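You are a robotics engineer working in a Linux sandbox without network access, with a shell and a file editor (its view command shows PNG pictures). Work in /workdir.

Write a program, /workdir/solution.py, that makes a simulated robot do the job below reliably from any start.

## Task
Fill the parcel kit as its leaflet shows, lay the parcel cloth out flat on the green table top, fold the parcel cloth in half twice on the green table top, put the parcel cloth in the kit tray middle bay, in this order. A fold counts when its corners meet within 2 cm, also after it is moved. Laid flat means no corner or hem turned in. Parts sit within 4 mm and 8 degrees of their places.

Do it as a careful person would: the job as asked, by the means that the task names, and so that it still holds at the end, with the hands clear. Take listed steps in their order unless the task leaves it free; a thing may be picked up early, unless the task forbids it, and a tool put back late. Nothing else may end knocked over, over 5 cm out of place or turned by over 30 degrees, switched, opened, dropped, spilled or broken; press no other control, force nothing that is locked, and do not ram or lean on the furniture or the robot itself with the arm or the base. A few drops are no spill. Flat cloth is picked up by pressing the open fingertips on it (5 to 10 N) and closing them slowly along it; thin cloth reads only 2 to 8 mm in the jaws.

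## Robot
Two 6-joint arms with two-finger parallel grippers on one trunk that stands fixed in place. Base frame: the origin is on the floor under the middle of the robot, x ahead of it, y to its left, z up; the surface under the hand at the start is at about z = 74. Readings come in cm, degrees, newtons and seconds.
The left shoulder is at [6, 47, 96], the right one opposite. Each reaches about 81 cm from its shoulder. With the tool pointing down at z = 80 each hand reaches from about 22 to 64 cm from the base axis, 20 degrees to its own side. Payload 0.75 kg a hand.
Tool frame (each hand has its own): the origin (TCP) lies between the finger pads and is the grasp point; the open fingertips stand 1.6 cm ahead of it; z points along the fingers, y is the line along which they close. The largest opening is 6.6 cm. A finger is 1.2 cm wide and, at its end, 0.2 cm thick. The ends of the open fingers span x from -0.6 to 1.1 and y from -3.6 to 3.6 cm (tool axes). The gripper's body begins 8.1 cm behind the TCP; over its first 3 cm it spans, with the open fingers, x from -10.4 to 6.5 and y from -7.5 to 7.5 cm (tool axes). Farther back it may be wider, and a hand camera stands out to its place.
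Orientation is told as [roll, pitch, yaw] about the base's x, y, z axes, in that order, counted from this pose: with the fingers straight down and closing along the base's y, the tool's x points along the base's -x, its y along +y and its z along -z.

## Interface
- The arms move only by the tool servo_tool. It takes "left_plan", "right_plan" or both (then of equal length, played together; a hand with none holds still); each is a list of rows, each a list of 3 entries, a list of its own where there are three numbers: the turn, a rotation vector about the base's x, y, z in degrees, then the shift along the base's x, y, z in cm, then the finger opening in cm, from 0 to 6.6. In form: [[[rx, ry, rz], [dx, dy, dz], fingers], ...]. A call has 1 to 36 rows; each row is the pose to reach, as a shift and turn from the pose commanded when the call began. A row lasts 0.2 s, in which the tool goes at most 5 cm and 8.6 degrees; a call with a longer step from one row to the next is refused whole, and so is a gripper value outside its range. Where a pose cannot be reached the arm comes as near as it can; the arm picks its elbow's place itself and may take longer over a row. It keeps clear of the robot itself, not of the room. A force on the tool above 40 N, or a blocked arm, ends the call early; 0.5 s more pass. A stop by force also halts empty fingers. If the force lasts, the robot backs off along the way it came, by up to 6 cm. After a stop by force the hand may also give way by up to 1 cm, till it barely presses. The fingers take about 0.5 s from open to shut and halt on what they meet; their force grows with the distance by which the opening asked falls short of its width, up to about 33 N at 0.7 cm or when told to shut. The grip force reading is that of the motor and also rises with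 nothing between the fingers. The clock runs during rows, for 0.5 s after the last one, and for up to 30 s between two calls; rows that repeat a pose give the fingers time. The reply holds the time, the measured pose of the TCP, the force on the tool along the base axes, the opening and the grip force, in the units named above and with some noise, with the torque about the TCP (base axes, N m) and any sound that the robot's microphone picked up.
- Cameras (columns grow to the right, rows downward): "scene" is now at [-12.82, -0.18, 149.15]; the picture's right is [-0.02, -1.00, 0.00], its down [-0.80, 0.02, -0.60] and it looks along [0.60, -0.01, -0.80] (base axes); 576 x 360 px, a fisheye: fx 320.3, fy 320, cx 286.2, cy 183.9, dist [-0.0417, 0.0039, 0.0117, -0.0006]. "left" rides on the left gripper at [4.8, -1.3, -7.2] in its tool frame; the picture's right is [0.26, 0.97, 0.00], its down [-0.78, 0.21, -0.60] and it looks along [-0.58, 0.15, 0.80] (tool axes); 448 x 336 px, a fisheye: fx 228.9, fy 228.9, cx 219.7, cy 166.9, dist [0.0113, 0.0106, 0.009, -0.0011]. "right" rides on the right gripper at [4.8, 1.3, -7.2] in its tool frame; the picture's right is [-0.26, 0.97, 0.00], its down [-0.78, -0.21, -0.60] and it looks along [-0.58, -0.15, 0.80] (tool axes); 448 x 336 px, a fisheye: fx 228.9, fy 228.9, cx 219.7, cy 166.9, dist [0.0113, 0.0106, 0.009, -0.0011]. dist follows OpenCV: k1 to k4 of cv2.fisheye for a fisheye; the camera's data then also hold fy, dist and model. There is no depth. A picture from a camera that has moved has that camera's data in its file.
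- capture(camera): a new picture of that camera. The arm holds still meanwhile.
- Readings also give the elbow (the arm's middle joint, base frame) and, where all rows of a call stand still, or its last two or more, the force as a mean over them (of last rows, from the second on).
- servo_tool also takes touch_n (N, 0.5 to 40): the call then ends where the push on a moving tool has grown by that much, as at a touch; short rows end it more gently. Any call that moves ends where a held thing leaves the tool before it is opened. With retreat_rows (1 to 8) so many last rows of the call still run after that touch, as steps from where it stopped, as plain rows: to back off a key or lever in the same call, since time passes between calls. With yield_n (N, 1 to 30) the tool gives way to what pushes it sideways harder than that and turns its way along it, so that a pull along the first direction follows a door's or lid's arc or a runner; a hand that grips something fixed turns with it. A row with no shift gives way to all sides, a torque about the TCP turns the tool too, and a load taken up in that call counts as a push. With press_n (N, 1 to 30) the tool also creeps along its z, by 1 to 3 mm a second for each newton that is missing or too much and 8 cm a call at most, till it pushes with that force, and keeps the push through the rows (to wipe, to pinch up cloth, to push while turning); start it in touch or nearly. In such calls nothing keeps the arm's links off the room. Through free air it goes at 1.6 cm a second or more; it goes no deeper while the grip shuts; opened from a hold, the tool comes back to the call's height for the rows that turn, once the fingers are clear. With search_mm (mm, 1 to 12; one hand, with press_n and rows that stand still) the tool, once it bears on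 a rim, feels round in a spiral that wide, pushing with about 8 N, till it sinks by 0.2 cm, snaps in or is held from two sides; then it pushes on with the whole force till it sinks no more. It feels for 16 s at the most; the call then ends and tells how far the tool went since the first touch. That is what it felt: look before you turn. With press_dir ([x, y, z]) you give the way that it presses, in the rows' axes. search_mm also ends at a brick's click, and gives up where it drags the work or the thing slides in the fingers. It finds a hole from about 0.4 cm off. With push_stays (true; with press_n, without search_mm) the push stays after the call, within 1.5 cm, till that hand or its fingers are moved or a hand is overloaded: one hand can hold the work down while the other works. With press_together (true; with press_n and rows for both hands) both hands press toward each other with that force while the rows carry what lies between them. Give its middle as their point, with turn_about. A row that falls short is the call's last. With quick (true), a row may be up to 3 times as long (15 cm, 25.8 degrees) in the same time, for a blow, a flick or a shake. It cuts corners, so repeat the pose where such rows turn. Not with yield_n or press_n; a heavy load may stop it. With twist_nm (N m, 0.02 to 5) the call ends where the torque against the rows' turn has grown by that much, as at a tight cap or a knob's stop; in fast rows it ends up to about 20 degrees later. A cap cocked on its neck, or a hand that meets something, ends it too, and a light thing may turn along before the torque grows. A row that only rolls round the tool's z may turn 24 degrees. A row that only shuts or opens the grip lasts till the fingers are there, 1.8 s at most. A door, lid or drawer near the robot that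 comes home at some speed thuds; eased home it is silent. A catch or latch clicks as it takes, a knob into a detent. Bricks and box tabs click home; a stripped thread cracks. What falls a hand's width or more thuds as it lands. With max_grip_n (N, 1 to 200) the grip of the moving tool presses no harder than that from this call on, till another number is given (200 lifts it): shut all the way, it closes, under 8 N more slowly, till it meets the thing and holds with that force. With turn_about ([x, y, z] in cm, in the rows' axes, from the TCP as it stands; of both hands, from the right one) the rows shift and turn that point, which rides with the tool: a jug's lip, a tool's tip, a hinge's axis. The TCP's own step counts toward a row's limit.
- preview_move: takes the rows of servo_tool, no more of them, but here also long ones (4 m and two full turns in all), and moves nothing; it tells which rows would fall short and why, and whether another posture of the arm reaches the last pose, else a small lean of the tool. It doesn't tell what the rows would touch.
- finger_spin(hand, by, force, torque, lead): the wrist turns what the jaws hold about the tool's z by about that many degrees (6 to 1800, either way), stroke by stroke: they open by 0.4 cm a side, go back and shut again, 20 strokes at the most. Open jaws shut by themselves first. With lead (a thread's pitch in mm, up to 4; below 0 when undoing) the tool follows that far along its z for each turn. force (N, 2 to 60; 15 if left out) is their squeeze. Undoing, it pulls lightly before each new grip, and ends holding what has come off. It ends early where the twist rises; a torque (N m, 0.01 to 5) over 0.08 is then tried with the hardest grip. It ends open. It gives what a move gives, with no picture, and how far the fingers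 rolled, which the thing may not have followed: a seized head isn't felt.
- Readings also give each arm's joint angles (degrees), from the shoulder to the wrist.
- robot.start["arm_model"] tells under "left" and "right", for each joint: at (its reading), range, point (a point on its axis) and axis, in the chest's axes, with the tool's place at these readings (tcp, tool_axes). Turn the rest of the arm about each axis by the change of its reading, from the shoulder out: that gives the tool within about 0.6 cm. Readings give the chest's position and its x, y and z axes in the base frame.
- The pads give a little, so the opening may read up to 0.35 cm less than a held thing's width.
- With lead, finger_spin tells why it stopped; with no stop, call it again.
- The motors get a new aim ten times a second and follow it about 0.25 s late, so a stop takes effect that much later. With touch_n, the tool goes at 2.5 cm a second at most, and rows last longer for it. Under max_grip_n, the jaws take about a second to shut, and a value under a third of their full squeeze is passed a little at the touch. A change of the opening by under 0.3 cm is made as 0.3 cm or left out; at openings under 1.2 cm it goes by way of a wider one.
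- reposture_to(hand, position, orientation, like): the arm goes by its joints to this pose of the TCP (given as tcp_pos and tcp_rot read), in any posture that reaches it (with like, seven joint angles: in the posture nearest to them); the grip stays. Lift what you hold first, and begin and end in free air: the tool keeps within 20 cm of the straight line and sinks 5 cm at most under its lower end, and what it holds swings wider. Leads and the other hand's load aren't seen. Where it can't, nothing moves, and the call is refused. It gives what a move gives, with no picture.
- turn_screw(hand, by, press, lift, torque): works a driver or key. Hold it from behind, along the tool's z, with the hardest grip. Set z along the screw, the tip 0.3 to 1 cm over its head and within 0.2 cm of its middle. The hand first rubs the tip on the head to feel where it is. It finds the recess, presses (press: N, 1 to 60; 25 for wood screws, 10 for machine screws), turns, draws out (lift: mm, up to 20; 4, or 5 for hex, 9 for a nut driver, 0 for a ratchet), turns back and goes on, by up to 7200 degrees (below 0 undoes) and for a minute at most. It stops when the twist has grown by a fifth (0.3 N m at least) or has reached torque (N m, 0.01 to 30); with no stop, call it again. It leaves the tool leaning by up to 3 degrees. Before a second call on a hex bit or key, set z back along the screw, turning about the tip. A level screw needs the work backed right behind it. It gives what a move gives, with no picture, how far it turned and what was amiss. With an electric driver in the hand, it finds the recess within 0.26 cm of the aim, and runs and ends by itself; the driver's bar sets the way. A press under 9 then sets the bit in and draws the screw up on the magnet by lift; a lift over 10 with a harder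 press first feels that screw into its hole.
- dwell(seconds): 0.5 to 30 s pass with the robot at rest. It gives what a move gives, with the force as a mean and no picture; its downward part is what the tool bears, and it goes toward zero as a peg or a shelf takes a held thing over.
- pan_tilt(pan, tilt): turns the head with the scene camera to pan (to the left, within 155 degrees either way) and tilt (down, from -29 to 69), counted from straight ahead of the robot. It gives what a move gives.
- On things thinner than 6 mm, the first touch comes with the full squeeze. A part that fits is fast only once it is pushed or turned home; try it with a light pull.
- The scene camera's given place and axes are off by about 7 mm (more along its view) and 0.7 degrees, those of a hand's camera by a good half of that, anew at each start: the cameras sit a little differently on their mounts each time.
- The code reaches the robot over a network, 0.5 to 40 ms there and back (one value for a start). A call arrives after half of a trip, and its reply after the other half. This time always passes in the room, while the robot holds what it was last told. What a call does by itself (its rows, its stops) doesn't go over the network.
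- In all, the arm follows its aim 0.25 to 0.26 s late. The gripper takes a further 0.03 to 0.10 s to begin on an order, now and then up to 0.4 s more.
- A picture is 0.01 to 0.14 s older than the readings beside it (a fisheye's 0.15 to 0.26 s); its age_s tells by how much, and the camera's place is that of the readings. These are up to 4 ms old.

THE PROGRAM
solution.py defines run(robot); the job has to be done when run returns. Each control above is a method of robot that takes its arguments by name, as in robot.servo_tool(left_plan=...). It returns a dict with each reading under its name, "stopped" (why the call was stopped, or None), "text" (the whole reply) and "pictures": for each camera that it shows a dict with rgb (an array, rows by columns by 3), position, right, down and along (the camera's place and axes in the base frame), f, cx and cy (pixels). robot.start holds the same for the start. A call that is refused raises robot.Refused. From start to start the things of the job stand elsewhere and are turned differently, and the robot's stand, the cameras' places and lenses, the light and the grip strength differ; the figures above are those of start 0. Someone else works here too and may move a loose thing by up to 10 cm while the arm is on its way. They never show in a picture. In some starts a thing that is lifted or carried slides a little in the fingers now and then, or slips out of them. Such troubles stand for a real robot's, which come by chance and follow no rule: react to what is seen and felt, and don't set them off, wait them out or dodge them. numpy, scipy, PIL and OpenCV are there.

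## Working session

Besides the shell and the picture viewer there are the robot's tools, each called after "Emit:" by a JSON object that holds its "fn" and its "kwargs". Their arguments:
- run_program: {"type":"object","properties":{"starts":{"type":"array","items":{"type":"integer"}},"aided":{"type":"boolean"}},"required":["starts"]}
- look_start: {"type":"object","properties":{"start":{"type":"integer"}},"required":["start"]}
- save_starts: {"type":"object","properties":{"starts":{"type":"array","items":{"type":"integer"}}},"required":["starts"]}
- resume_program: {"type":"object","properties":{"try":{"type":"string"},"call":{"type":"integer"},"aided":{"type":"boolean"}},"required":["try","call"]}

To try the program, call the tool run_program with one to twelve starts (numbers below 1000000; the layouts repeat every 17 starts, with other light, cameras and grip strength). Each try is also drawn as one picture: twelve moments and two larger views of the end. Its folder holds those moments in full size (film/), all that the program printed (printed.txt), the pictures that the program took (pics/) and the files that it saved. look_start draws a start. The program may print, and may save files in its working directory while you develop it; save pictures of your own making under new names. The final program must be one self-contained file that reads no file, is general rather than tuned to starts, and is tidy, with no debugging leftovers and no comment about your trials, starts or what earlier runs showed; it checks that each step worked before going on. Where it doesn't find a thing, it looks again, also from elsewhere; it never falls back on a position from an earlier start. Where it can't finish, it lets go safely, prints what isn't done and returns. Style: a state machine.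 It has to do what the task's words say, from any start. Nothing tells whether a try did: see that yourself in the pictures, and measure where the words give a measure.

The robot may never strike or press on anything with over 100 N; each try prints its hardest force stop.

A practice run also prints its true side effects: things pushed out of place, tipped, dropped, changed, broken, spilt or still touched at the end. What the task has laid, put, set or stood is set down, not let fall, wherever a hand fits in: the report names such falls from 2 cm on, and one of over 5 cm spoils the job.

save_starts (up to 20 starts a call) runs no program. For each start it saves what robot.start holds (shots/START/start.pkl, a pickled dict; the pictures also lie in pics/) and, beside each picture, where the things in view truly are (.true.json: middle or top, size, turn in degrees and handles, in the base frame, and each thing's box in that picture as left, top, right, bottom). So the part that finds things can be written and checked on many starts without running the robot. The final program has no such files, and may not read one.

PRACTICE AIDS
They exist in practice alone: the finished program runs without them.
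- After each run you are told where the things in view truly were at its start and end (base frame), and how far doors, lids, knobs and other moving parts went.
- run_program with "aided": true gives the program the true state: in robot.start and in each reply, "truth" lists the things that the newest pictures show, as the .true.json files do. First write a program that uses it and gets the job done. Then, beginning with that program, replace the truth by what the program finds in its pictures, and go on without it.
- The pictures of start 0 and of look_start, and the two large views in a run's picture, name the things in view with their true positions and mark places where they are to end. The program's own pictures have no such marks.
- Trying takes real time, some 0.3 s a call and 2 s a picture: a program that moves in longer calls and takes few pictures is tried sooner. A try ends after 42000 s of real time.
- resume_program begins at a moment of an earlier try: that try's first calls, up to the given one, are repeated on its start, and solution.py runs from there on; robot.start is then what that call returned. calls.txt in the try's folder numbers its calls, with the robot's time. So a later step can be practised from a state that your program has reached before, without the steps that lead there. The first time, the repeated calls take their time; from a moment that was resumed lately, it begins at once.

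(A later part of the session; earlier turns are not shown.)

```bash
cd /workdir; cat src/e_find.py
```

```text
# ---------------------------------------------------------------- finding things

class Finder:
    """Keeps the places of the things up to date."""

    SIGHTS = ((0, 20, 0, 32), (-85, 10, 0, 27), (-45, 35, 22, 30), (0, -12, 0, 26),
              (45, 35, -22, 30), (90, 10, 0, 27), (140, 5, 0, 28))
    LOOKOUTS = ((26, 0), (26, 22), (26, -22), (48, -14), (48, 10), (28, 45), (60, -10), (45, 40), (55, -40), (30, -60))

    def __init__(self, rig):
        self.rig = rig
        self.tray, self.black, self.pink, self.leaflet = map(Thing, (TRAY, BLACK, PINK, LEAFLET))
        self.parts = [Thing(shape) for shape in (REEL, REEL, BOTTLE, BOTTLE, CANDLE, CANDLE, WAX, WAX, SEAL)]
        self.cloth = Thing(None)
        rig.things = [self.tray, self.black, self.pink, self.leaflet, self.cloth] + self.parts
        self.scene = self.trace = self.hint = None
        self.front = 22.0
        self.low, self.high = np.array([18.5, -80.0]), np.array([75.0, 66.0])

    def loose(self, things):
        return [t for t in things if not t.placed and all(t is not arm.load for arm in self.rig.arms)]

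    def lose(self, thing):
        self.trace, thing.T = thing.middle, None

    def overview(self):
        """Looks over the table with the head's camera and notes what has been moved."""
        self.scene = self.rig.picture()
        score, T = LEAFLET.search([self.scene])
        if self.leaflet.T is None or (score > 0.27 and norm(pos(T) - pos(self.leaflet.T)) > 1.5):
            self.leaflet.T = T
        self.find_heap()
        for thing in self.loose([self.tray, self.black, self.pink]):
            self.follow(thing, self.scene)
            if self.tray.T is None:
                raise Retry("the kit tray is not in sight")
        return self.scene

    def follow(self, slab, scene):
        fit = self.find_slab(slab, scene, 12)
        if fit and (slab.T is None or norm((pos(fit.T) - pos(slab.T))[:2]) > 1.5):
            self.lay(slab, fit.T)

    def find_heap(self):
        chart = Chart((18, -55), (74, 42), 0.5)
        values, seen = chart.draw(self.scene, self.scene.share("cloth", "white", "tinted"), TABLE + 1)
        local = apply(inv(self.leaflet.T), on_table(chart.xy))
        seen &= (local[..., 0] < -1) | (local[..., 1] < -LEAFLET.WIDTH / 2 - 1.5)
        mask = largest(cv2.morphologyEx(np.uint8(seen & (values > 0.4)), cv2.MORPH_OPEN, np.ones((5, 5))), 5)
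        if mask.sum() * chart.step ** 2 > 120:
            self.cloth.shape, self.cloth.T = Heap(chart, mask), np.eye(4)

    def find_top(self, views):
        """Notes how far the green top reaches."""
        chart = Chart((17.9, -85), (80, 75), 0.33)
        drawn = [chart.draw(view, view.share("table"), TABLE) for view in views]
        green, seen = sum(values * seen for values, seen in drawn), sum(seen for _, seen in drawn)
        rows, columns = (np.flatnonzero(green.sum(axis) > 0.25 * seen.sum(axis) + 10) for axis in (1, 0))
        if len(rows) and len(columns):
            first, last = chart.place([(rows[0], columns[0]), (rows[-1], columns[-1])])
            self.front = first[0]
            self.low, self.high = np.maximum(self.low, first - 1.5), np.minimum(self.high, last + 1.5)
        log('front', self.front, self.low, self.high)  # DBG

    # ------------------------------------------------------------ the tray and the blocks

    def lay(self, thing, T):
        """Notes the level place of the tray or a block; what sits in it goes along."""
        top = thing.shape.top + 0.4 * (thing is not self.tray and TRAY.beside(self.tray.T, pos(T)) < 0)
        before, thing.T = thing.T, pose([*pos(T)[:2], top], turn(2, heading(T[:, 0])))
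        if thing is self.tray and before is not None:
            for other in self.rig.things:
                if other.placed:
                    other.T = thing.T @ inv(before) @ other.T

    def find_slab(self, thing, view, radius, slack=(0.7, 0.7, 3, 1.5, 1.5, 0.7), reaches=(5, 3, 2, 2), least=None):
        """The best fit near the last known place, or anywhere if there is none."""
        shape, T = thing.shape, thing.T
        if T is None:
            starts = shape.search([view], self.low, self.high, shape.top, np.arange(-90, 90, 4))
        else:
            turns = np.arange(-3, 4) * min(1.0 * radius, 6) + heading(T[:, 0])
            starts = [T] + shape.search([view], pos(T) - radius, pos(T) + radius, T[2, 3], turns, 2)
        fit = max((Fit([view], shape, start, slack, reaches) for start in starts), key=lambda f: f.count)
        log('slab', shape.name, fit.count, fit.quality, fit.T)  # DBG
        least = least or (0.5 if view.arm else 0.25 if shape is TRAY or T is None else 0.6)
        return fit if fit.quality > least and fit.count > 100 * min(least, 0.5) else None

    def find_block(self, block, view, radius=12):
        """Finds a block again, lying level or resting askew on something; tells whether it did."""
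        shape, T = block.shape, block.T
        fits = [self.find_slab(block, view, 1, (0.3, 0.3, 2, 0.5, 0.5, 0.1), least=0.3)]
        if not fits[0] or fits[0].quality < 0.5:
            fits.append(self.find_slab(block, view, radius, (0.3, 0.3, 2, 1.5, 1.5, 0.1), least=0.3))
        fit = max(filter(None, fits), key=lambda f: f.quality, default=None)
        if not fit or fit.quality < 0.62:
            turns = np.arange(-30, 31, 5) + heading(T[:, 0])
            starts = [start @ pose(R=turn(1, tilt)) for z in shape.top + np.array([0.3, 1.6, 3.0])
                      for start in shape.search([view], pos(T) - radius, pos(T) + radius, z, turns, 1) for tilt in (-7, 0, 7)]
            askew = max((Fit([view], shape, start, (3, 3, 3, 1.5, 1.5, 0.8), (8, 5, 3, 2)) for start in starts),
                        key=lambda f: f.count)
            log('askew', askew.count, askew.quality, askew.T)  # DBG
            if askew.count > 35 and askew.quality > (fit.quality + 0.15 if fit else 0.38):
                fit = askew
        if fit:
            self.lay(block, fit.T)
            if fit.T[2, 2] < np.cos(np.radians(2.5)) or fit.T[2, 3] > block.T[2, 3] + 0.7:
                block.T = fit.T
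        return bool(fit)

    def calibrate(self):
        """Looks at the tray and the blocks from many sides, and fits the arms' errors to what is seen."""
        rig, calibration = self.rig, self.rig.calibration
        marks = (self.tray, self.black, self.pink)
        if any(thing.T is None for thing in marks):
            raise Retry("a foam block is not in sight")
        calibration.forget()
        views = [self.scene]

        def note(view):
            for thing in marks:
                if not view.arm or (view.sees(apply(thing.T, thing.shape.lines[:, :3])).mean() > 0.4
                                    and norm(pos(thing.T) - view.eye) < 70):
                    fit = self.find_slab(thing, view, 4, (4, 4, 4, 1.5, 1.5, 1.5), (10, 7, 4, 3, 2)) if view.arm \
                        else self.find_slab(thing, view, 2)
                    if fit:
                        calibration.add(view, thing.shape, fit)

        def sight(goals):
            goals = {arm: goal for arm, goal in goals.items() if goal is not None}
            rig.go_all(goals)
            for arm in goals:
                views.append(rig.picture(arm))
                note(views[-1])
            calibration.solve()
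            for thing in marks:
                thing.T = calibration.marks.get(thing.shape, thing.T)

        note(self.scene)
        for k, (yaw, pitch, roll, distance) in enumerate(self.SIGHTS):
            goals = {}
            for arm in rig.arms:
                near = sorted(marks, key=lambda t: norm(pos(t.T) - arm.shoulder))
                target = pos(near[k % 2 if near[0] is not self.tray else 0].T)
                facing = heading(target - arm.shoulder) + arm.sign * yaw
                goals[arm] = rig.viewpoint(arm, target, distance, facing + np.array([0, -15, 15]),
                                           (pitch, pitch - 12, pitch + 12), (arm.sign * roll,))
            sight(goals)
        for arm, thing in ((rig.right, min(marks[1:], key=lambda t: t.T[1, 3])), (rig.left, self.tray)):
            rig.park(rig.other(arm))
            for side in (-20, 20):
                facing = heading(pos(thing.T) - arm.shoulder) + side
                poses = (rig.viewpoint(arm, pos(thing.T), distance, facing + np.array([0, -10, 10]), (pitch,))
                         for distance in range(28, 65, 4) for pitch in (-20, -32, -44))
                sight({arm: next((T for T in poses if T is not None), None)})
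        log('calibration', calibration.errors[:24].reshape(2, 12), calibration.errors[24:], calibration.misfit.round(1))  # DBG
        log('marks', *[t.T for t in marks])  # DBG
        for arm in rig.arms:
            misfits = [m for m, s in zip(calibration.misfit, calibration.sightings) if s[0].arm is arm]
            if len(misfits) < 6 or np.percentile(misfits, 80) > 8:
                raise Retry(f"the {arm.name} camera's sightings do not agree")
        calibration.forget()
        self.find_top(views)
        return views

    # ------------------------------------------------------------ the small parts

    def free(self, spots, gap, ignore=()):
        points = on_table(spots, 1.0)
        free = ((spots > self.low) & (spots < self.high)).all(1)
        for thing in self.loose([self.black, self.pink] + self.parts) + [self.leaflet]:
            if thing.T is not None and thing not in ignore:
                free &= thing.distance(points) > gap
        return free

    def vacant(self, outlines, thing):
        """Which of these outlines lie on the table, clear of everything but the thing itself."""
        others = [t for t in self.rig.things if t.T is not None and t is not thing]
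        room = np.min([t.distance(on_table(outlines, 1.0)) for t in others] + [TRAY.beside(self.tray.T, outlines)], 0)
        return ((room > 1.5) & (outlines[..., 0] > self.front)).all(-1)

    def candidates(self, thing, views, spots, postures, ignore=()):
        spots = spots[self.free(spots, 0.5, [thing, *ignore])]
        outside = TRAY.beside(self.tray.T, spots) > 0.3
        middle_bay = (np.abs(apply(inv(self.tray.T), on_table(spots))[:, :2]) < (12, 9)).all(1)
        found = [entry for lying in postures for entry in thing.shape.search(views, spots[outside | middle_bay & lying], lying)]
        return sorted(found, key=lambda entry: -entry[0])

    def refine(self, thing, views, T):
        """Fits a part that rests on the table or in the tray."""
        shape = thing.shape
        if shape.sides == 4 and T[2, 2] > 0.9 and thing.T is not None and thing.standing:
            T = pose(pos(T), thing.T[:3, :3])
        if TRAY.beside(self.tray.T, apply(T, shape.length / 2 * Z)) < 0:
            T = shifted(T, 0.4 * Z)
        spin = 5 if T[2, 2] < 0.9 or shape.sides == 4 else 0.01
        middle = apply(T, shape.length / 2 * Z)
        depth = unit((middle - views[-1].eye) * (1, 1, 0))
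        fits = [Fit(views, shape, shifted(T, by * depth), (0.01, 0.01, spin, 0.3, 0.3, 0.01), (6, 4, 2), pose(middle))
                for by in ((0, -0.7, 0.7) if len(views) == 1 else (0,))]
        thing.T = max(fits, key=lambda fit: fit.count + 3 * (fit is fits[0])).T

    def survey(self, views, postures, least):
        """Seeks the parts whose places are not known; tells whether all are known now."""
        spots = mesh(*(np.arange(a, b, 0.45) for a, b in zip(self.low, self.high)))
        missing = [t for t in self.loose(self.parts) if t.T is None]
        found = []
        for thing in {t.shape: t for t in missing}.values():
            found += [(score, T, thing.shape) for score, T in
                      self.candidates(thing, views, spots, postures or (thing.shape is WAX,))]
        log('survey', [(s.name, round(float(score), 2), pos(T)[:2].round(1).tolist()) for score, T, s in found])  # DBG
        self.hint = None
        for score, T, shape in sorted(found, key=lambda entry: -entry[0]):
            thing = next((t for t in missing if t.shape is shape and t.T is None), None)
            axis = apply(T, np.outer((0.5, 0.3, 0.7, 0.1, 0.9), shape.length * Z))[:, :2]
            if thing and self.free(axis[:1], 0.5 if score > 0.42 else 2.0)[0] and self.free(axis, 0).all():
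                if score > least:
                    self.refine(thing, [view for view in views if view.arm] or views, T)
                elif score > 0.25 and self.hint is None:
                    self.hint = axis[0]
        return all(t.T is not None for t in missing)

    def look_around(self, views, postures=None, near=None):
        """Looks from more and more places until every loose part is found."""
        rig = self.rig
        lookouts = ([near[:2]] if near is not None else []) + list(self.LOOKOUTS)
        for k in range(len(lookouts) + 2):
            if self.survey(views, postures, 0.6 if len(views) == 1 else 0.42 if k < 3 else 0.32):
                return True
            spot = self.hint if self.hint is not None and k in (0, 2) or not lookouts else lookouts.pop(0)
            if spot is None:
                break
            arm = min(rig.arms, key=lambda a: norm(a.shoulder[:2] - spot))
            goal = rig.viewpoint(arm, on_table(spot), 30)
            if goal is not None:
                rig.park(rig.other(arm))
                rig.go(arm, goal)
                views = views[-19:] + [rig.picture(arm)]
        return self.survey(views, (False, True), 0.36)

    def track(self, thing, views, fit=True):
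        """Finds a loose part again, near its last place or some way off; tells whether it did."""
        shape, lying = thing.shape, not thing.standing
        here = shape.rate(views, thing.T[None])[0]
        near = around(thing.middle, 2.4 if lying and shape.label else 1.2, 0.2)
        found = self.candidates(thing, views, near, (lying,), self.parts) if fit else []
        if not fit and here > 0.3:
            return True
        if found:
            otherwise = self.candidates(thing, views, around(thing.middle, 2.5, 0.25), (not lying,))
            found = [entry for entry in otherwise if entry[0] > max(0.6, found[0][0] + 0.14)] or found
        if not found or found[0][0] < 0.5:
            wide = self.candidates(thing, views, around(thing.middle, 13, 0.35), (False, True))
            found = [entry for entry in wide if entry[0] > max(0.5, here + 0.3)] or found
        log('track', shape.name, here, [(round(float(s), 2), pos(T)[:2].round(1).tolist(), T[2, 2].round()) for s, T in found])  # DBG
        if not found or found[0][0] < 0.25:
            return False
        self.refine(thing, views, found[0][1])
        for other in self.loose(self.parts):
            if other is not thing and other.T is not None and other.distance(on_table(thing.middle, 1.0)) < 0:
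                self.lose(other)
                self.survey(views, (False, True), 0.5)
        return True

    def refresh(self, view):
        """Follows the loose parts that this view shows not to be at their places any more."""
        for thing in self.loose(self.parts):
            if thing.T is not None:
                value, weight = thing.shape.score(view, pos(thing.T)[None], thing.T[None, :3, 2])
                if weight[0] > 0.6 and value[0] < 0.1:
                    self.track(thing, [view], fit=False)


def largest(mask, closing):
    """The largest patch of a mask, without holes."""
    mask = cv2.morphologyEx(np.uint8(mask), cv2.MORPH_CLOSE, np.ones((closing, closing)))
    outlines = cv2.findContours(mask, cv2.RETR_EXTERNAL, cv2.CHAIN_APPROX_NONE)[0]
    filled = np.zeros_like(mask)
    if outlines:
        cv2.drawContours(filled, [max(outlines, key=cv2.contourArea)], 0, 1, -1)
    return filled > 0
```

```bash
cd /workdir; grep -a "draw clear" runs/029*/log.txt | cut -c1-200; grep -a "plan wax stick P([12][0-9]\.\|plan wax stick P(1" runs/02[569]*/log.txt | grep -a "74.80" | awk -F'P\\(' '{split($2,a," "); if (a[1]<23) print}' | cut -c1-210; sed -n 260,345p src/f_kit.py
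```

```text
runs/025_start100/log.txt:[265 514] plan wax stick P(19.24 -9.70 74.80|x 9.1|z 0.092 0.996 0.000) 8.82 left (P(20.63 -2.57 76.42|x -86.9|z -0.412 -0.305 -0.858) set down)
runs/025_start102/log.txt:[278 564] plan wax stick P(21.96 7.84 74.80|x 144.8|z 0.240 0.971 0.000) 2.51 left (P(23.99 14.78 76.24|x -99.5|z -0.272 -0.285 -0.919) set down)
runs/025_start107/log.txt:[259 506] plan wax stick P(21.05 -6.83 74.80|x 60.3|z -0.162 0.987 0.000) 6.20 right (P(21.48 -4.97 76.43|x 90.9|z -0.433 0.276 -0.858) set down)
runs/026_start113/log.txt:[306 562] plan wax stick P(18.18 -12.32 74.80|x 3.6|z 0.240 0.971 0.000) 8.79 left (P(20.67 -5.69 76.64|x 92.0|z -0.461 -0.477 -0.748) set down)
runs/026_start113/log.txt:[309 572] plan wax stick P(17.83 -13.80 74.80|x -100.5|z 0.243 0.970 -0.000) inf None (None None)
runs/026_start113/log.txt:[342 646] plan wax stick P(17.83 -13.80 74.80|x -100.5|z 0.243 0.970 -0.000) inf None (None None)
runs/026_start113/log.txt:[344 651] plan wax stick P(18.14 -12.49 74.80|x -16.5|z 0.245 0.970 -0.000) 8.72 left (P(20.66 -5.86 76.64|x 91.7|z -0.464 -0.475 -0.748) set down)
runs/026_start113/log.txt:[348 663] plan wax stick P(17.85 -13.73 74.80|x 173.2|z 0.242 0.970 -0.000) inf None (None None)
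runs/026_start113/log.txt:[351 675] plan wax stick P(18.14 -12.50 74.80|x -36.2|z 0.239 0.971 -0.000) inf None (None None)
runs/026_start113/log.txt:[363 693] plan wax stick P(18.14 -12.50 74.80|x -36.2|z 0.239 0.971 -0.000) inf None (None None)
runs/026_start113/log.txt:[365 695] plan wax stick P(18.33 -12.43 74.80|x -109.8|z 0.210 0.978 -0.000) inf None (None None)
runs/026_start113/log.txt:[377 712] plan wax stick P(18.33 -12.43 74.80|x -109.8|z 0.210 0.978 -0.000) inf None (None None)
runs/026_start113/log.txt:[379 714] plan wax stick P(18.34 -12.45 74.80|x -111.3|z 0.213 0.977 -0.000) inf None (None None)
runs/026_start113/log.txt:[391 732] plan wax stick P(18.34 -12.45 74.80|x -111.3|z 0.213 0.977 -0.000) inf None (None None)
runs/026_start113/log.txt:[393 734] plan wax stick P(18.21 -12.47 74.80|x -34.9|z 0.248 0.969 -0.000) 8.34 left (P(20.75 -5.85 76.64|x 91.5|z -0.465 -0.473 -0.748) set down)
runs/026_start113/log.txt:[397 746] plan wax stick P(17.83 -13.69 74.80|x -92.4|z 0.240 0.971 -0.000) inf None (None None)
runs/026_start113/log.txt:[400 758] plan wax stick P(18.31 -12.49 74.80|x -179.9|z 0.209 0.978 -0.000) inf None (None None)
runs/026_start113/log.txt:[412 775] plan wax stick P(18.31 -12.49 74.80|x -179.9|z 0.209 0.978 -0.000) inf None (None None)
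runs/026_start113/log.txt:[414 776] plan wax stick P(18.30 -12.48 74.80|x -84.8|z 0.226 0.974 -0.000) inf None (None None)
runs/026_start113/log.txt:[426 794] plan wax stick P(18.30 -12.48 74.80|x -84.8|z 0.226 0.974 -0.000) 8.53 right (P(20.64 -5.61 76.43|x -94.6|z -0.450 -0.247 -0.858) set down)
runs/026_start117/log.txt:[262 511] plan wax stick P(19.28 -9.66 74.80|x -154.3|z 0.091 0.996 -0.000) 8.73 left (P(20.66 -2.53 76.43|x -86.8|z -0.412 -0.306 -0.858) set down)
runs/026_start119/log.txt:[271 540] plan wax stick P(21.88 7.69 74.80|x 90.4|z 0.251 0.968 0.000) 2.47 left (P(23.99 14.61 76.24|x -100.2|z -0.275 -0.282 -0.919) set down)
runs/026_start122/log.txt:[225 434] plan wax stick P(19.25 -10.20 74.80|x 91.0|z 0.267 0.964 0.000) 6.10 left (P(21.91 -3.63 76.65|x 90.4|z -0.474 -0.464 -0.748) set down)
runs/029_start124/log.txt:[247 500] plan wax stick P(20.95 -6.84 74.80|x -1.5|z -0.161 0.987 -0.000) 6.42 right (P(21.38 -4.98 76.43|x 90.8|z -0.432 0.276 -0.858) set down)
runs/029_start129/log.txt:[302 550] plan wax stick P(20.52 -3.16 74.80|x -140.9|z -0.209 0.978 -0.000) 8.43 right (P(20.86 -1.27 76.43|x 93.6|z -0.445 0.255 -0.858) set down)
runs/029_start129/log.txt:[313 580] plan wax stick P(20.40 -3.02 74.80|x 10.8|z -0.207 0.978 -0.000) 8.88 right (P(20.74 -1.14 76.43|x 93.5|z -0.445 0.255 -0.858) set down)
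runs/029_start130/log.txt:[263 527] plan wax stick P(20.01 -1.08 74.80|x 71.3|z 0.293 0.956 0.000) 4.76 left (P(22.42 5.74 76.23|x -102.7|z -0.287 -0.270 -0.919) set down)
runs/029_start134/log.txt:[274 526] plan wax stick P(19.10 -9.78 74.80|x -131.3|z 0.109 0.994 -0.000) 8.72 right (P(20.61 -2.67 76.43|x -87.8|z -0.417 -0.298 -0.858) set down)

    def take(self):
        """Picks up the next thing; tells what is to be done with it."""
        rig = self.rig
        thing, (_, arm, grasp, errand) = self.choose()
        shape = thing.shape
        rig.park(rig.other(arm))
        arm.grip = wide(shape)
        rig.go(arm, backed(grasp, 7))
        for _ in range(3):
            before = thing.T
            self.spot(arm, thing)
            change = carried(shape, before, thing.T)
            if change is None:
                return "take"
            grasp = change @ grasp
            if norm(apply(change, thing.middle) - thing.middle) < 0.6:
                break
        if not np.isfinite(self.rig.effort(arm, grasp[None], backed(grasp, 4)[None], wide(shape), [thing])[0]):
            return "take"
        rig.slide(arm, backed(grasp, 4), grasp, step=2.0)
        self.grip(arm, thing)
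        rig.slide(arm, shifted(arm.tcp, 5 * Z), step=2.0)
        self.inspect(arm)
        return errand

    def grip(self, arm, thing):
        self.rig.fingers({arm: 0}, thing.shape.squeeze)
        log('grip', thing.shape.name, arm.width, thing.shape.width, arm.force)  # DBG
        if not holds(arm, thing.shape):
            width = arm.width
            self.let_go(arm, wide(thing.shape))
            if isinstance(thing.shape, Part):
                self.finder.lose(thing)
            raise Retry(f"the fingers shut to {width} cm, not on the {thing.shape.name}")
        T = thing.T
        if not thing.standing and thing.shape.reversible and apply(inv(T), pos(arm.tcp))[2] < thing.shape.length / 2:
            T = T @ pose(thing.shape.length * Z, turn(0, 180))
        arm.load = thing
        arm.held = arm.taken = gripped(thing.shape, inv(arm.tcp) @ T)

    def let_go(self, arm, opening, away=7):
        self.rig.fingers({arm: opening})
        arm.load = None
        self.rig.slide(arm, backed(arm.tcp, away), step=2.0)

    @staticmethod
    def block_in_hand(arm, view, jolted):
        """The best fit of the held block, and whether it shows that the block has slid."""
        shape, tcp = arm.load.shape.squashed(arm.width), arm.tcp
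        starts = [tcp @ pose((x, 0, z), turn(1, tilt)) @ arm.taken
                  for x, z, tilt in ((0, 0, 0), (0, 0.6, 0), (0, 0, 6), (0, 0, -6), (0.7, 0, 0), (-0.7, 0, 0))]
        firm = Fit([view], shape, starts[0], (1, 1, 1, 0.2, 0.1, 0.1), (5, 3, 2), tcp, 1.0)
        loose = max((Fit([view], shape, start, (2, 4, 1.5, 0.5, 0.15, 0.4), (8, 5, 3, 2), tcp) for start in starts),
                    key=lambda fit: fit.count)
        log('inspect', shape.name, [(f.count, round(f.quality, 2), (pos(f.T) - pos(starts[0])) @ tcp[:3, :3], rotvec(f.T[:3, :3] @ starts[0][:3, :3].T) @ tcp[:3, :3]) for f in (firm, loose)])  # DBG
        return (loose, True) if loose.quality > max(0.35, firm.quality + (0 if jolted else 0.075)) else (firm, False)

    @staticmethod
    def part_in_hand(arm, view):
        """The best fit of the held part, and whether it shows that the part has slid."""
        shape, tcp = arm.load.shape, arm.tcp
        T, middle, spin = tcp @ arm.taken, shape.length / 2 * Z, 3 if shape.sides == 4 else 0.01
        frame = pose(pos(tcp), np.array([np.cross(tcp[:3, 1], T[:3, 2]), tcp[:3, 1], T[:3, 2]]).T)
        x, z, tilt = mesh(np.linspace(-1.2, 1.2, 9), np.linspace(-3, 2, 15), np.linspace(-36, 36, 19)).T
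        poses = tcp @ pose(np.c_[x, 0 * x, z], turn(1, tilt)) @ arm.taken
        scores = shape.rate([view], poses) - 0.02 * (np.abs(x) + np.abs(z) + np.abs(tilt) / 15)
        starts = [T]
        for _ in range(4):
            k = scores.argmax()
            starts.append(poses[k])
            scores[(np.abs(z - z[k]) < 0.8) & (np.abs(tilt - tilt[k]) < 9)] = -np.inf

        def value(fit):
            change = norm(apply(fit.T, middle) - apply(T, middle)) + norm(rotvec(fit.T[:3, :3] @ T[:3, :3].T)) / 10
            return fit.quality + 0.3 * shape.rate([view], fit.T[None])[0] - 0.03 * change

        firm = Fit([view], shape, T, (0.7, 1.0, spin, 0.12, 0.1, 0.03), (7, 4, 2), frame)
        loose = max((Fit([view], shape, start, (0.7, 4, spin, 0.25, 0.1, 0.5), (8, 5, 3, 2), frame) for start in starts),
                    key=value)
        log('inspect', shape.name, [(f.count, round(f.quality, 2), value(f), (pos(f.T) - pos(T)) @ tcp[:3, :3], rotvec(f.T[:3, :3] @ T[:3, :3].T) @ tcp[:3, :3]) for f in (firm, loose)])  # DBG
        return (loose, True) if loose.quality > 0.33 and value(loose) > value(firm) + 0.25 else (firm, False)

    def inspect(self, arm, jolted=False):
        """Measures how the load sits in the fingers; gives the view, with the load hidden."""
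        thing, tcp = arm.load, arm.tcp
```

```bash
cd /workdir; sed -n '/^class Arm/,$p' src/a_base.py; grep -n "^STAND\|^PAD\|^TABLE\|^OPEN" src/*.py
```

```text
class Arm:
    """Kinematics, shape, calibration and servo state of one arm."""

    BODY = np.array([[x, y, -9.2, 2.4] for x in (-1.3, 1.3) for y in (-5.6, -2.8, 0, 2.8, 5.6)]
                    + [[-8.6, 0, -11.3, 3.0], [-5.0, 0, -12.0, 1.8], [5.2, 0, -7.9, 2.0]]
                    + [[0, 0, z, 4.0] for z in (-13.5, -17.0, -20.5)])

    def __init__(self, name, start):
        model = start["arm_model"][name]
        points, at = np.array(model["point"]), np.array(model["at"])
        self.name = name
        self.sign = np.sign(model["axis"][0][2])
        self.shoulder = points[1] + start["chest position"]
        upper = points[3] - points[1]
        self.lengths = norm(np.array([upper, points[5] - points[3], model["tcp"] - points[5]]))
        outward = upper @ turn(2, self.sign * at[0])[:, 0]
        self.crank = np.degrees(np.arctan2(outward, upper[2])) - at[1]
        self.low, self.high = np.array(model["range"])[[0, 1, 3, 4, 5, 6]].T + [[3], [-3]]
        self.low[[0, 2, 3, 4]], self.high[[0, 2, 3]] = (-100, 21, -110, 13), (110, 160, 110)
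        self.offsets = np.zeros(6)
        self.read(start)
        mount = inv(self.fk(self.q)) @ camera_pose(start["pictures"][name])
        self.mount = pose((4.83, 1.28 * np.sign(mount[1, 3]), -7.25), mount[:3, :3])
        self.command = pose(np.array(start[name + "_tcp_pos"]) + 0.9 * Z, DOWN)
        self.grip = OPEN
        self.load = self.held = self.taken = self.sight = None
        self.verified = False
        self.leads = np.zeros(6)
        # Per joint: friction's dead band, sag per N m of weight, and what else it trails by just here.
        self.trail = np.array([[0.23, 0.43, 0.43, 0.14, 0.11, 0.38], [0, 0.14, 0.15, 0.9, 0.9, 0], [0] * 6])
        self.doubt = np.diag(np.r_[[0.3] * 6, 0.25 * self.trail[0], [0, 0.04, 0.04, 0.4, 0.4, 0.4], [0.1] * 6] ** 2)
        self.park = pose([24, 58 * np.sign(self.shoulder[1]), 106], tool(20 * np.sign(self.shoulder[1])))

    def read(self, reply):
        roll, pitch, yaw = reply[self.name + "_tcp_rot"]
        self.q = self.ik(pose(reply[self.name + "_tcp_pos"], tool(yaw, pitch, roll)))[0]
        self.width = reply[self.name + "_gripper_width"]
        self.force = np.array(reply[self.name + "_contact_force"])

    @property
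    def joints(self):
        return self.q + self.offsets

    @property
    def tcp(self):
        return self.fk(self.joints)

    def chain(self, q):
        """Elbow, wrist and tool pose."""
        yaw = turn(2, self.sign * q[..., 0])
        elbow = self.shoulder + self.lengths[0] * (yaw @ turn(1, q[..., 1] + self.crank))[..., 2]
        forearm = yaw @ turn(1, q[..., 1] + q[..., 2])
        wrist = elbow + self.lengths[1] * forearm[..., 2]
        R = forearm @ turn(2, self.sign * q[..., 3]) @ turn(1, q[..., 4]) @ turn(2, self.sign * q[..., 5])
        return elbow, wrist, pose(wrist + self.lengths[2] * R[..., 2], R)

    def fk(self, q):
        return self.chain(q)[2]

    def ik(self, T):
        """Joint angles, and how many degrees they keep from their limits (below 0: out of reach)."""
        upper, fore, hand = self.lengths
        wrist = pos(T) - hand * T[..., :3, 2] - self.shoulder
        cosine = (norm(wrist) ** 2 - upper ** 2 - fore ** 2) / (2 * upper * fore)
        bend = np.arccos(np.clip(cosine, -1, 1))
        lean = (np.arctan2(norm(wrist[..., :2]), wrist[..., 2])
                - np.arctan2(fore * np.sin(bend), upper + fore * np.cos(bend)))
        yaw, lean, bend = heading(wrist), np.degrees(lean), np.degrees(bend)
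        M = np.swapaxes(turn(2, yaw) @ turn(1, lean + bend), -1, -2) @ T[..., :3, :3]
        q = np.stack([self.sign * yaw, lean - self.crank, bend + self.crank,
                      self.sign * heading(M[..., :, 2]),
                      np.degrees(np.arccos(np.clip(M[..., 2, 2], -1, 1))),
                      self.sign * np.degrees(np.arctan2(M[..., 2, 1], -M[..., 2, 0]))], -1)
        return q, np.minimum(q - self.offsets - self.low, self.high + self.offsets - q).min(-1)

    def balls(self, T, opening):
        """Centres and radii of balls that cover the arm with its tool at T."""
        fingers = np.vstack(finger_points(opening, (TIP, 0.7, -0.3, -1.5, -3.0, -4.5, -6.0)))
        elbow, wrist, _ = self.chain(self.ik(T)[0])
        share = np.linspace(0, 1, 7)[:, None]
        links = [a[..., None, :] * (1 - share) + b[..., None, :] * share
                 for a, b in ((wrist, elbow), (elbow, (elbow + self.shoulder) / 2))]
        centres = np.concatenate([apply(T, np.vstack([fingers, self.BODY[:, :3]]))] + links, -2)
        return centres, np.r_[np.zeros(len(fingers)), self.BODY[:, 3], [4.0] * 14]

    def hand(self, T):
        """The balls that cover the open hand alone."""
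        centres, radii = self.balls(T, OPEN)
        return centres[:-14], radii[:-14]

    def line(self, A, B, step=3.0):
        """Joint angles along the straight way from A to B, with gentle ends."""
        spin = rotvec(B[:3, :3] @ A[:3, :3].T)
        shares = eased(max(norm(pos(B) - pos(A)) / step, norm(spin) / min(6.5, 4 * step)))
        return self.ik(np.array([pose(pos(A) + s * (pos(B) - pos(A)), rot(s * spin) @ A[:3, :3]) for s in shares]))[0]

    def sweep(self, a, b):
        """Joint angles along the straight way from joint angles a to b."""
        T = self.fk(np.linspace(a, b, 13))
        spins = [norm(rotvec(R)) for R in T[1:, :3, :3] @ T[:-1, :3, :3].swapaxes(1, 2)]
        rows = 12 * max(norm(np.diff(pos(T), axis=0)).max() / 3.8, max(spins) / 6.5)
        return a + eased(rows)[:, None] * (b - a)

    def weight(self, q):
        """The torque of the arm's weight on each joint."""
        elbow, wrist, T = self.chain(q)
        yaw = turn(2, self.sign * q[..., 0])
        forearm = yaw @ turn(1, q[..., 1] + q[..., 2])
        masses = (((self.shoulder + elbow) / 2, 0.8), ((elbow + wrist) / 2, 0.73), (wrist, 0.12),
                  (apply(T, [[-0.5, 0, -11]])[..., 0, :], 0.75))
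        joints = ((yaw[..., 1], self.shoulder, 0), (yaw[..., 1], elbow, 1), (self.sign * forearm[..., 2], wrist, 3),
                  ((forearm @ turn(2, self.sign * q[..., 3]))[..., 1], wrist, 3), (self.sign * T[..., :3, 2], wrist, 3))
        torques = [sum(-0.0981 * mass * np.cross(axis, centre - point)[..., 2] for centre, mass in masses[first:])
                   for axis, point, first in joints]
        return np.stack([0 * torques[0]] + torques, -1)

    def pressing(self, q, force):
        """The joint angles to aim at so that the tool, held up at q, presses straight down."""
        levers = np.degrees(self.fk(q + 0.01 * np.eye(6))[:, 2, 3] - self.fk(q)[2, 3])
        return q - force * levers * self.trail[1]

    def commands(self, path):
        """The poses to command for a path, leading each joint by what it trails."""
        moves = np.diff(np.vstack([self.joints, path]), axis=0)
        leads = np.sign(moves) * (np.abs(moves) > 0.012)
        for k in range(1, len(path)):
            if not moves[k].any():
                leads[k] = leads[k - 1]
        if np.abs(moves).sum(0).max() < 1:
            leads *= np.where(leads * self.leads < 0, 0.65, 1)
        self.leads = leads[-1]
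        share = np.exp(-np.abs(moves).sum(0).max() / 40)
        kept = np.r_[np.ones(18), [share] * 6]
        self.trail[2] *= share
        self.doubt = self.doubt * np.outer(kept, kept) + (1 - share ** 2) * np.diag(
            np.r_[np.zeros(6), 0.15 * self.trail[0], np.zeros(6), [0.11] * 6] ** 2)
        band, sag, rest = self.trail
        return self.fk(path - self.offsets + leads * band - sag * self.weight(path) - rest)

    def learn(self, moved):
        """Updates the supposed command and the trailing from where a free move came to rest."""
        q = self.ik(self.command)[0]
        slopes = [(self.ik(nudged(self.command, 0.01 * e))[0] - q) / 0.01 for e in np.eye(6)]
        factors = np.array([-np.sign(self.leads), self.weight(self.joints), np.ones(6)])
        H = np.hstack([np.array(slopes).T] + [np.diag(f) for f in factors])
        noise = np.diag(np.where((self.leads * moved > 0.03) & (np.abs(self.leads) == 1), 0.05, 1.5 * self.trail[0]) ** 2)
        miss = self.q - q - (factors * self.trail).sum(0)
        spread = H @ self.doubt @ H.T + noise
        log('learn', self.name, miss, 'band', self.trail[0], 'sag', self.trail[1], 'F', self.force) if VERBOSE else 0  # DBG
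        if miss @ inv(spread) @ miss > 60:
            log('learn: outlier', self.name, miss)  # DBG
            self.command = self.fk(q + miss)
            self.distrust()
            return
        gain = self.doubt @ H.T @ inv(spread)
        self.command = nudged(self.command, gain[:6] @ miss)
        self.trail += (gain[6:] @ miss).reshape(3, 6)
        self.trail[0] = np.clip(self.trail[0], 0.02, 1.0)
        self.doubt += np.diag([1e-5] * 6 + [1e-4] * 6 + [0] * 6 + [3e-4] * 6) - gain @ H @ self.doubt

    def resync(self):
        """After a stop the command is only known to be near the reading."""
        self.command = self.fk(self.q - self.trail[1] * self.weight(self.joints))
        self.distrust()

    def distrust(self):
        self.doubt[:6], self.doubt[:, :6] = 0, 0
        self.doubt[:6, :6] = np.diag([1.5] * 3 + [0.8] * 3) ** 2


def nudged(T, by):
    return pose(pos(T) + by[3:], T[:3, :3] @ rot(by[:3]))


def eased(rows):
    """Shares of a way that takes so many rows at full speed, slower at both ends."""
    steps = np.r_[0.45, np.ones(int(np.ceil(max(rows - 1.2, 0)))), 0.55, 0.2]
    return np.cumsum(steps) / steps.sum()


def camera_pose(picture):
    u, _, v = np.linalg.svd(np.array([picture["right"], picture["down"], picture["along"]], float).T)
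    return pose(picture["position"], u @ v)


src/a_base.py:16:TABLE = 74.0
src/a_base.py:19:OPEN = 6.6
src/a_base.py:21:PAD = np.array([0.25, 0.0, TIP])
src/b_vision.py:22:STAND = (np.array([-30.0, -59.0, 0.0]), np.array([17.9, 59.0, 83.7]))
```

```bash
cd /workdir; grep -a -c "left the tool" runs/029*/log.txt; grep -av "TEXT" runs/029_start126/log.txt | awk '/STATE fold over/{n++} n>=1' | head -40 | cut -c1-330
```

```text
runs/029_start123/log.txt:0
runs/029_start124/log.txt:1
runs/029_start125/log.txt:0
runs/029_start126/log.txt:4
runs/029_start127/log.txt:0
runs/029_start128/log.txt:0
runs/029_start129/log.txt:0
runs/029_start130/log.txt:2
runs/029_start131/log.txt:3
runs/029_start132/log.txt:0
runs/029_start133/log.txt:0
runs/029_start134/log.txt:0
[442 873] STATE fold over CHECKPOINT 442 27.80 -3.69 873.30
[442 873] fold over way ((29.10 -7.00) (44.90 -6.60)) 5.00 3.97 (P(31.53 -3.27 76.03|x 178.1|z 0.470 0.036 -0.882) P(43.92 -2.87 75.77|x 179.3|z 0.070 0.045 -0.997))
[442 873] route: tight -2.58 [17.1  -0.93] P(27.65 31.42 100.95|x 150.0|z 0.235 -0.123 -0.964) P(27.89 -1.16 85.30|x 178.1|z 0.470 0.036 -0.882)
[445 883] learn: outlier left [ 0.23 -1.05  1.21 -0.26 -0.23  0.28]
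[447 883] gone 0.00
[447 883] locate left [29.08 -6.96] [0.09 0.37] 38 0.56 [29.44 -6.88]
[447 883] locate right [44.86 -6.61] [-0.01  0.41] 47 0.12 [44.45 -6.61]
[447 883] XP before spread 41.8 (3d 41.8) rel ((-0.20 20.80 0.50) (0.90 20.90 0.10) (0.20 -20.80 0.10) (-0.80 -20.90 0.10)) mean [30.34 13.99]
[451 889] pressed (([ 0.18  0.09 -0.05] [-1.8  6.   5.4] 7.37 -26.46) ([ 0.1   0.02 -0.34] [-3.3 -3.5  6.9] 7.65 -3.92))
[454 894] pressed (([ 0.12 -0.06 -0.06] [ 1.  -8.2  4.9] -2.72 -27.01) ([ 0.09  0.1  -0.39] [-7.  -8.3  8.2] -2.48 -3.59))
[454 894] level ((left 0.20 table -0.04 rise 0.17) (right 0.20 table -0.34 rise 0.16))
[456 897] pressed (([ 0.07  0.08 -0.  ] [-1.6  8.   7.2] 2.24 -26.77) ([ 0.15  0.17 -0.04] [-1.1 -2.2  9.2] 2.19 -3.94))
[457 900] stopped stopped in row 12 (right hand): the held thing left the tool; the commanded pose is now the measured one
[458 901] stroked (([ 0.11 -0.22  0.15] [  4.6 -13.2  -4.2] 0.44) ([ 0.22 -0.15  0.04] [1.7 1.5 0.7] 0.34))
[459 902] lifted 0 ((left 4.40 0.42) (right 4.40 0.23))
[460 902] XP taken spread 39.0 (3d 39.1) rel ((-0.70 19.20 0.50) (0.50 19.30 0.10) (0.50 -18.90 2.70) (-0.30 -19.60 2.80)) mean [30.62 14.94] tool ((l 2 (1.80 -0.00 -0.40)) (l 3 (2.30 -0.80 -1.00))) (0.42 0.23)
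[462 906] locate None [29.2  7.2] [ 2.97 -0.54] 47 0.73 [28.63  4.23]
[462 906] XP drawn spread 23.1 (3d 33.1) rel ((-1.60 11.30 0.50) (-0.50 11.60 0.10) (1.50 -11.30 23.30) (0.60 -11.60 23.80)) mean [30.22 -7.56] corner [28.63  4.23] tool ((l 2 (1.70 -0.00 -0.40)) (l 3 (2.20 -0.70 -1.10))) (0.40 0.23)
[462 906] ear 2.90 [3.46 2.87 0.  ]
[464 910] locate: not found [28.63  4.23]
[464 910] XP aim spread 5.6 (3d 8.7) rel ((-1.30 2.40 0.50) (-0.20 2.70 0.10) (1.20 -2.30 6.20) (0.40 -2.90 6.70)) mean [29.88  0.47] corner [28.63  4.23] tool ((l 2 (1.70 -0.10 -0.30)) (l 3 (2.30 -0.70 -1.00))) (0.40 0.23)
[468 918] XP folded spread 5.5 (3d 5.5) rel ((-1.90 1.50 0.50) (-0.80 1.90 0.10) (1.90 -2.50 0.70) (0.80 -0.80 2.20)) mean [30.32  1.32]
[469 920] wipe 13.88 (P(42.95 -2.21 76.39|x 178.8|z 0.342 0.030 -0.939))
[472 928] pressed (([-0.01 -0.09 -0.19] [-7.4 11.3  4.3] 1.68 -19.19))
[473 932] stroked (([ 0.05 -0.52 -0.14] [ 2.2 -4.6  2.7] 6.59))
[474 935] XP wiped spread 9.3 (3d 9.3) rel ((-1.90 -0.60 0.50) (-0.80 -0.30 0.10) (2.80 -4.00 1.70) (-0.00 4.80 1.20)) mean [30.04  3.37]
[474 935] wipe 1.90 (P(30.91 -2.09 76.19|x 179.4|z 0.070 0.034 -0.997))
[478 943] pressed (([0.04 0.1  0.5 ] [-1.1  2.3  0. ] 2.14 -3.80))
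[479 947] stroked (([-0.11 -0.15 -0.49] [  4.8 -11.   -3.3] 6.59))
[480 950] XP wiped spread 5.6 (3d 5.6) rel ((-1.40 -2.40 0.50) (-0.20 -2.10 0.10) (1.10 1.70 1.50) (0.50 2.90 1.20)) mean [29.59  5.52]
[480 950] did fold over min 65.78
[480 950] STATE inspect CHECKPOINT 480 30.90 -8.77 950.00
[485 955] TRUE look ((28.24 3.11 74.50) (29.34 3.40 74.10) (30.68 7.19 75.50) (30.10 8.39 75.20)) open 0.29 top 76.80 d01 1.2 d32 1.4 d03 5.6 d12 4.3 max 5.6
[485 955] shape [16.83 21.93 17.14 23.64] area 1.22 depths -0.24 2.05 chamfers [0.72 1.33 0.15 2.58] sure 1.00
[485 955] XP verdict 2 it measures 17.0 by 22.8 cm
[485 955] XP looked spread 5.6 (3d 5.6) rel ((-1.40 -2.40 0.50) (-0.20 -2.10 0.10) (1.10 1.70 1.50) (0.50 2.90 1.20)) mean [29.59  5.52]
[485 955] did inspect min 66.04
[485 955] STATE stow CHECKPOINT 485 24.76 -18.35 954.80
[486 955] slab kit tray 55 0.24 P(32.93 -38.08 77.18|x -0.8|z -0.006 0.012 1.000)
[486 955] packet 4.81 -35.14 -94.05
```

```bash
cd /workdir; for f in runs/029*/log.txt runs/026*/log.txt; do grep -av TEXT $f | grep -a -A4 "left the tool" | cut -c1-210 | sed "s|^|${f:5:12} |"; done | grep -v "CHECKPOINT\|XP\|TRUE\|did " | head -120
```

```text
029_start124 [483 916] stopped stopped in row 11 (left hand): the held thing left the tool; the commanded pose is now the measured one
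029_start124 [484 917] stroked (([ 0.   -0.03  0.09] [ 0.8 -0.1  3.1] 0.20) ([0.07 0.03 0.16] [0.9 1.4 2. ] 0.22))
029_start124 [485 919] lifted 0 ((left 4.50 0.20) (right 4.50 0.22))
029_start126 [254 510] stopped stopped in row 5 (left hand): the held thing left the tool; the commanded pose is now the measured one
029_start126 [254 510] RETRY a move was stopped: stopped in row 5 (left hand): the held thing left the tool; the commanded pose is now the measured one
029_start126 [258 519] slab kit tray 72 0.25 P(32.74 -37.89 77.65|x -1.1|z 0.005 0.003 1.000)
029_start126 [258 519] survey ((wax stick 0.83 (32.70 -10.50)) (wax stick 0.50 (33.60 -8.70)) (wax stick 0.49 (32.30 -12.30)) (wax stick 0.41 (31.40 -14.10)) (wax stick 0.23 (23.40 9.50)) (wax stick 0.22 (33.80 -3.10)) (wax
029_start126 --
029_start126 [430 851] stopped stopped in row 12 (left hand): the held thing left the tool; the commanded pose is now the measured one
029_start126 [431 852] stroked (([-0.04  0.12  0.06] [ 1.9 -2.1  2.4] 0.21) ([-0.14 -0.13 -0.14] [-4.4 -5.   2.7] 0.23))
029_start126 [432 853] lifted 0 ((left 4.50 0.21) (right 4.50 0.23))
029_start126 --
029_start126 [457 900] stopped stopped in row 12 (right hand): the held thing left the tool; the commanded pose is now the measured one
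029_start126 [458 901] stroked (([ 0.11 -0.22  0.15] [  4.6 -13.2  -4.2] 0.44) ([ 0.22 -0.15  0.04] [1.7 1.5 0.7] 0.34))
029_start126 [459 902] lifted 0 ((left 4.40 0.42) (right 4.40 0.23))
029_start126 [462 906] locate None [29.2  7.2] [ 2.97 -0.54] 47 0.73 [28.63  4.23]
029_start130 [284 582] stopped stopped in row 6 (right hand): the held thing left the tool; the commanded pose is now the measured one
029_start130 [284 582] RETRY a move was stopped: stopped in row 6 (right hand): the held thing left the tool; the commanded pose is now the measured one
029_start130 [288 591] slab kit tray 80 0.28 P(32.56 -42.46 77.39|x -0.6|z 0.002 0.004 1.000)
029_start130 [288 591] survey ((wax stick 0.82 (29.50 -0.30)) (wax stick 0.60 (45.70 -64.30)) (wax stick 0.53 (28.10 -1.60)) (wax stick 0.52 (44.90 -62.40)) (wax stick 0.47 (40.50 -58.60)) (wax stick 0.31 (33.80 4.40)) (wax
029_start131 [305 584] stopped stopped in row 6 (right hand): the held thing left the tool; the commanded pose is now the measured one
029_start131 [305 584] RETRY a move was stopped: stopped in row 6 (right hand): the held thing left the tool; the commanded pose is now the measured one
029_start131 [309 592] slab kit tray 101 0.28 P(37.70 -42.85 77.36|x 0.8|z 0.001 0.004 1.000)
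029_start131 [309 592] survey ((parcel seal 0.60 (49.50 -19.90)) (parcel seal 0.60 (50.70 -20.40)) (parcel seal 0.47 (24.20 51.90)) (parcel seal 0.44 (59.60 -23.20)) (parcel seal 0.42 (60.60 17.80)) (parcel seal 0.40 (61.40
029_start131 --
029_start131 [523 1060] stopped stopped in row 10 (left hand): the held thing left the tool; the commanded pose is now the measured one
029_start131 [524 1062] stroked (([-0.03 -0.19  0.11] [ 1.3 -5.   8.4] 0.22) ([-0.04  0.52  0.07] [1.7 6.8 3.4] 0.18))
029_start131 [525 1063] lifted 0 ((left 4.40 0.22) (right 4.40 0.18))
029_start131 [529 1072] stretch 37.27 (0.75 0.86 1.78)
029_start131 [529 1072] lay 37.27 1.00 23.70 26.10 True 0 0 (P(26.88 27.75 75.60|x 134.4|z 0.000 0.000 -1.000) P(26.18 -9.65 75.74|x 30.9|z -0.119 -0.071 -0.990))
026_start111 [462 931] stopped stopped in row 11 (right hand): the held thing left the tool; the commanded pose is now the measured one
026_start111 [463 937] stroked (([ 0.08 -0.04  0.09] [-0.2 -0.2  3.6] 0.25) ([-0.02 -0.11  0.14] [-2.9 -3.4  2.1] 0.20))
026_start111 [464 938] lifted 0 ((left 4.50 0.25) (right 4.50 0.20))
026_start114 [159 337] stopped stopped in row 5 (right hand): the held thing left the tool; the commanded pose is now the measured one
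026_start114 [159 337] RETRY a move was stopped: stopped in row 5 (right hand): the held thing left the tool; the commanded pose is now the measured one
026_start114 [162 344] slab kit tray 108 0.30 P(38.14 -42.92 77.41|x -1.1|z -0.002 0.008 1.000)
026_start114 [162 344] survey ((gum bottle 0.73 (28.00 -12.70)) (gum bottle 0.66 (30.50 -12.90)) (gum bottle 0.62 (33.90 -13.60)) (gum bottle 0.56 (27.80 -12.50)) (gum bottle 0.53 (30.20 15.30)) (gum bottle 0.48 (32.10 -12.
026_start114 --
026_start114 [286 571] stopped stopped in row 5 (right hand): the held thing left the tool; the commanded pose is now the measured one
026_start114 [286 571] RETRY a move was stopped: stopped in row 5 (right hand): the held thing left the tool; the commanded pose is now the measured one
026_start114 [289 578] slab kit tray 129 0.36 P(38.14 -42.96 77.30|x -1.2|z -0.001 0.010 1.000)
026_start114 [289 578] survey ((wax stick 0.81 (41.00 -2.00)) (wax stick 0.67 (51.00 -63.50)) (wax stick 0.57 (52.40 -64.90)) (wax stick 0.55 (42.90 -2.80)) (wax stick 0.51 (46.20 -59.30)) (wax stick 0.27 (38.60 -0.80)) (wa
026_start117 [455 905] stopped stopped in row 13 (right hand): the held thing left the tool; the commanded pose is now the measured one
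026_start117 [456 906] stroked (([-0.09 -0.26  0.29] [  3.9 -13.5  -5.3] 0.80) ([ 0.1  -0.15  0.1 ] [-4.7 -7.5  0.4] 0.21))
026_start117 [457 907] lifted 0 ((left 4.70 0.80) (right 4.70 0.21))
026_start117 [460 912] pressed (([ 0.13 -0.13  0.96] [ 0.5 -2.  -1.1] 2.11 -26.81))
026_start117 [461 915] stroked (([-0.   -0.17  0.67] [-3.4 10.7  2.5] 4.72))
026_start118 [152 324] stopped stopped in row 6 (right hand): the held thing left the tool; the commanded pose is now the measured one
026_start118 [152 324] RETRY a move was stopped: stopped in row 6 (right hand): the held thing left the tool; the commanded pose is now the measured one
026_start118 [156 331] slab kit tray 115 0.32 P(38.59 -42.67 77.11|x -0.5|z 0.004 0.008 1.000)
026_start118 [156 331] survey ((gum bottle 0.46 (41.80 -21.50)) (gum bottle 0.43 (40.30 -20.80)) (gum bottle 0.41 (36.70 -15.80)) (gum bottle 0.38 (44.30 -22.10)) (gum bottle 0.36 (42.20 -17.70)) (gum bottle 0.33 (56.90 56.
```

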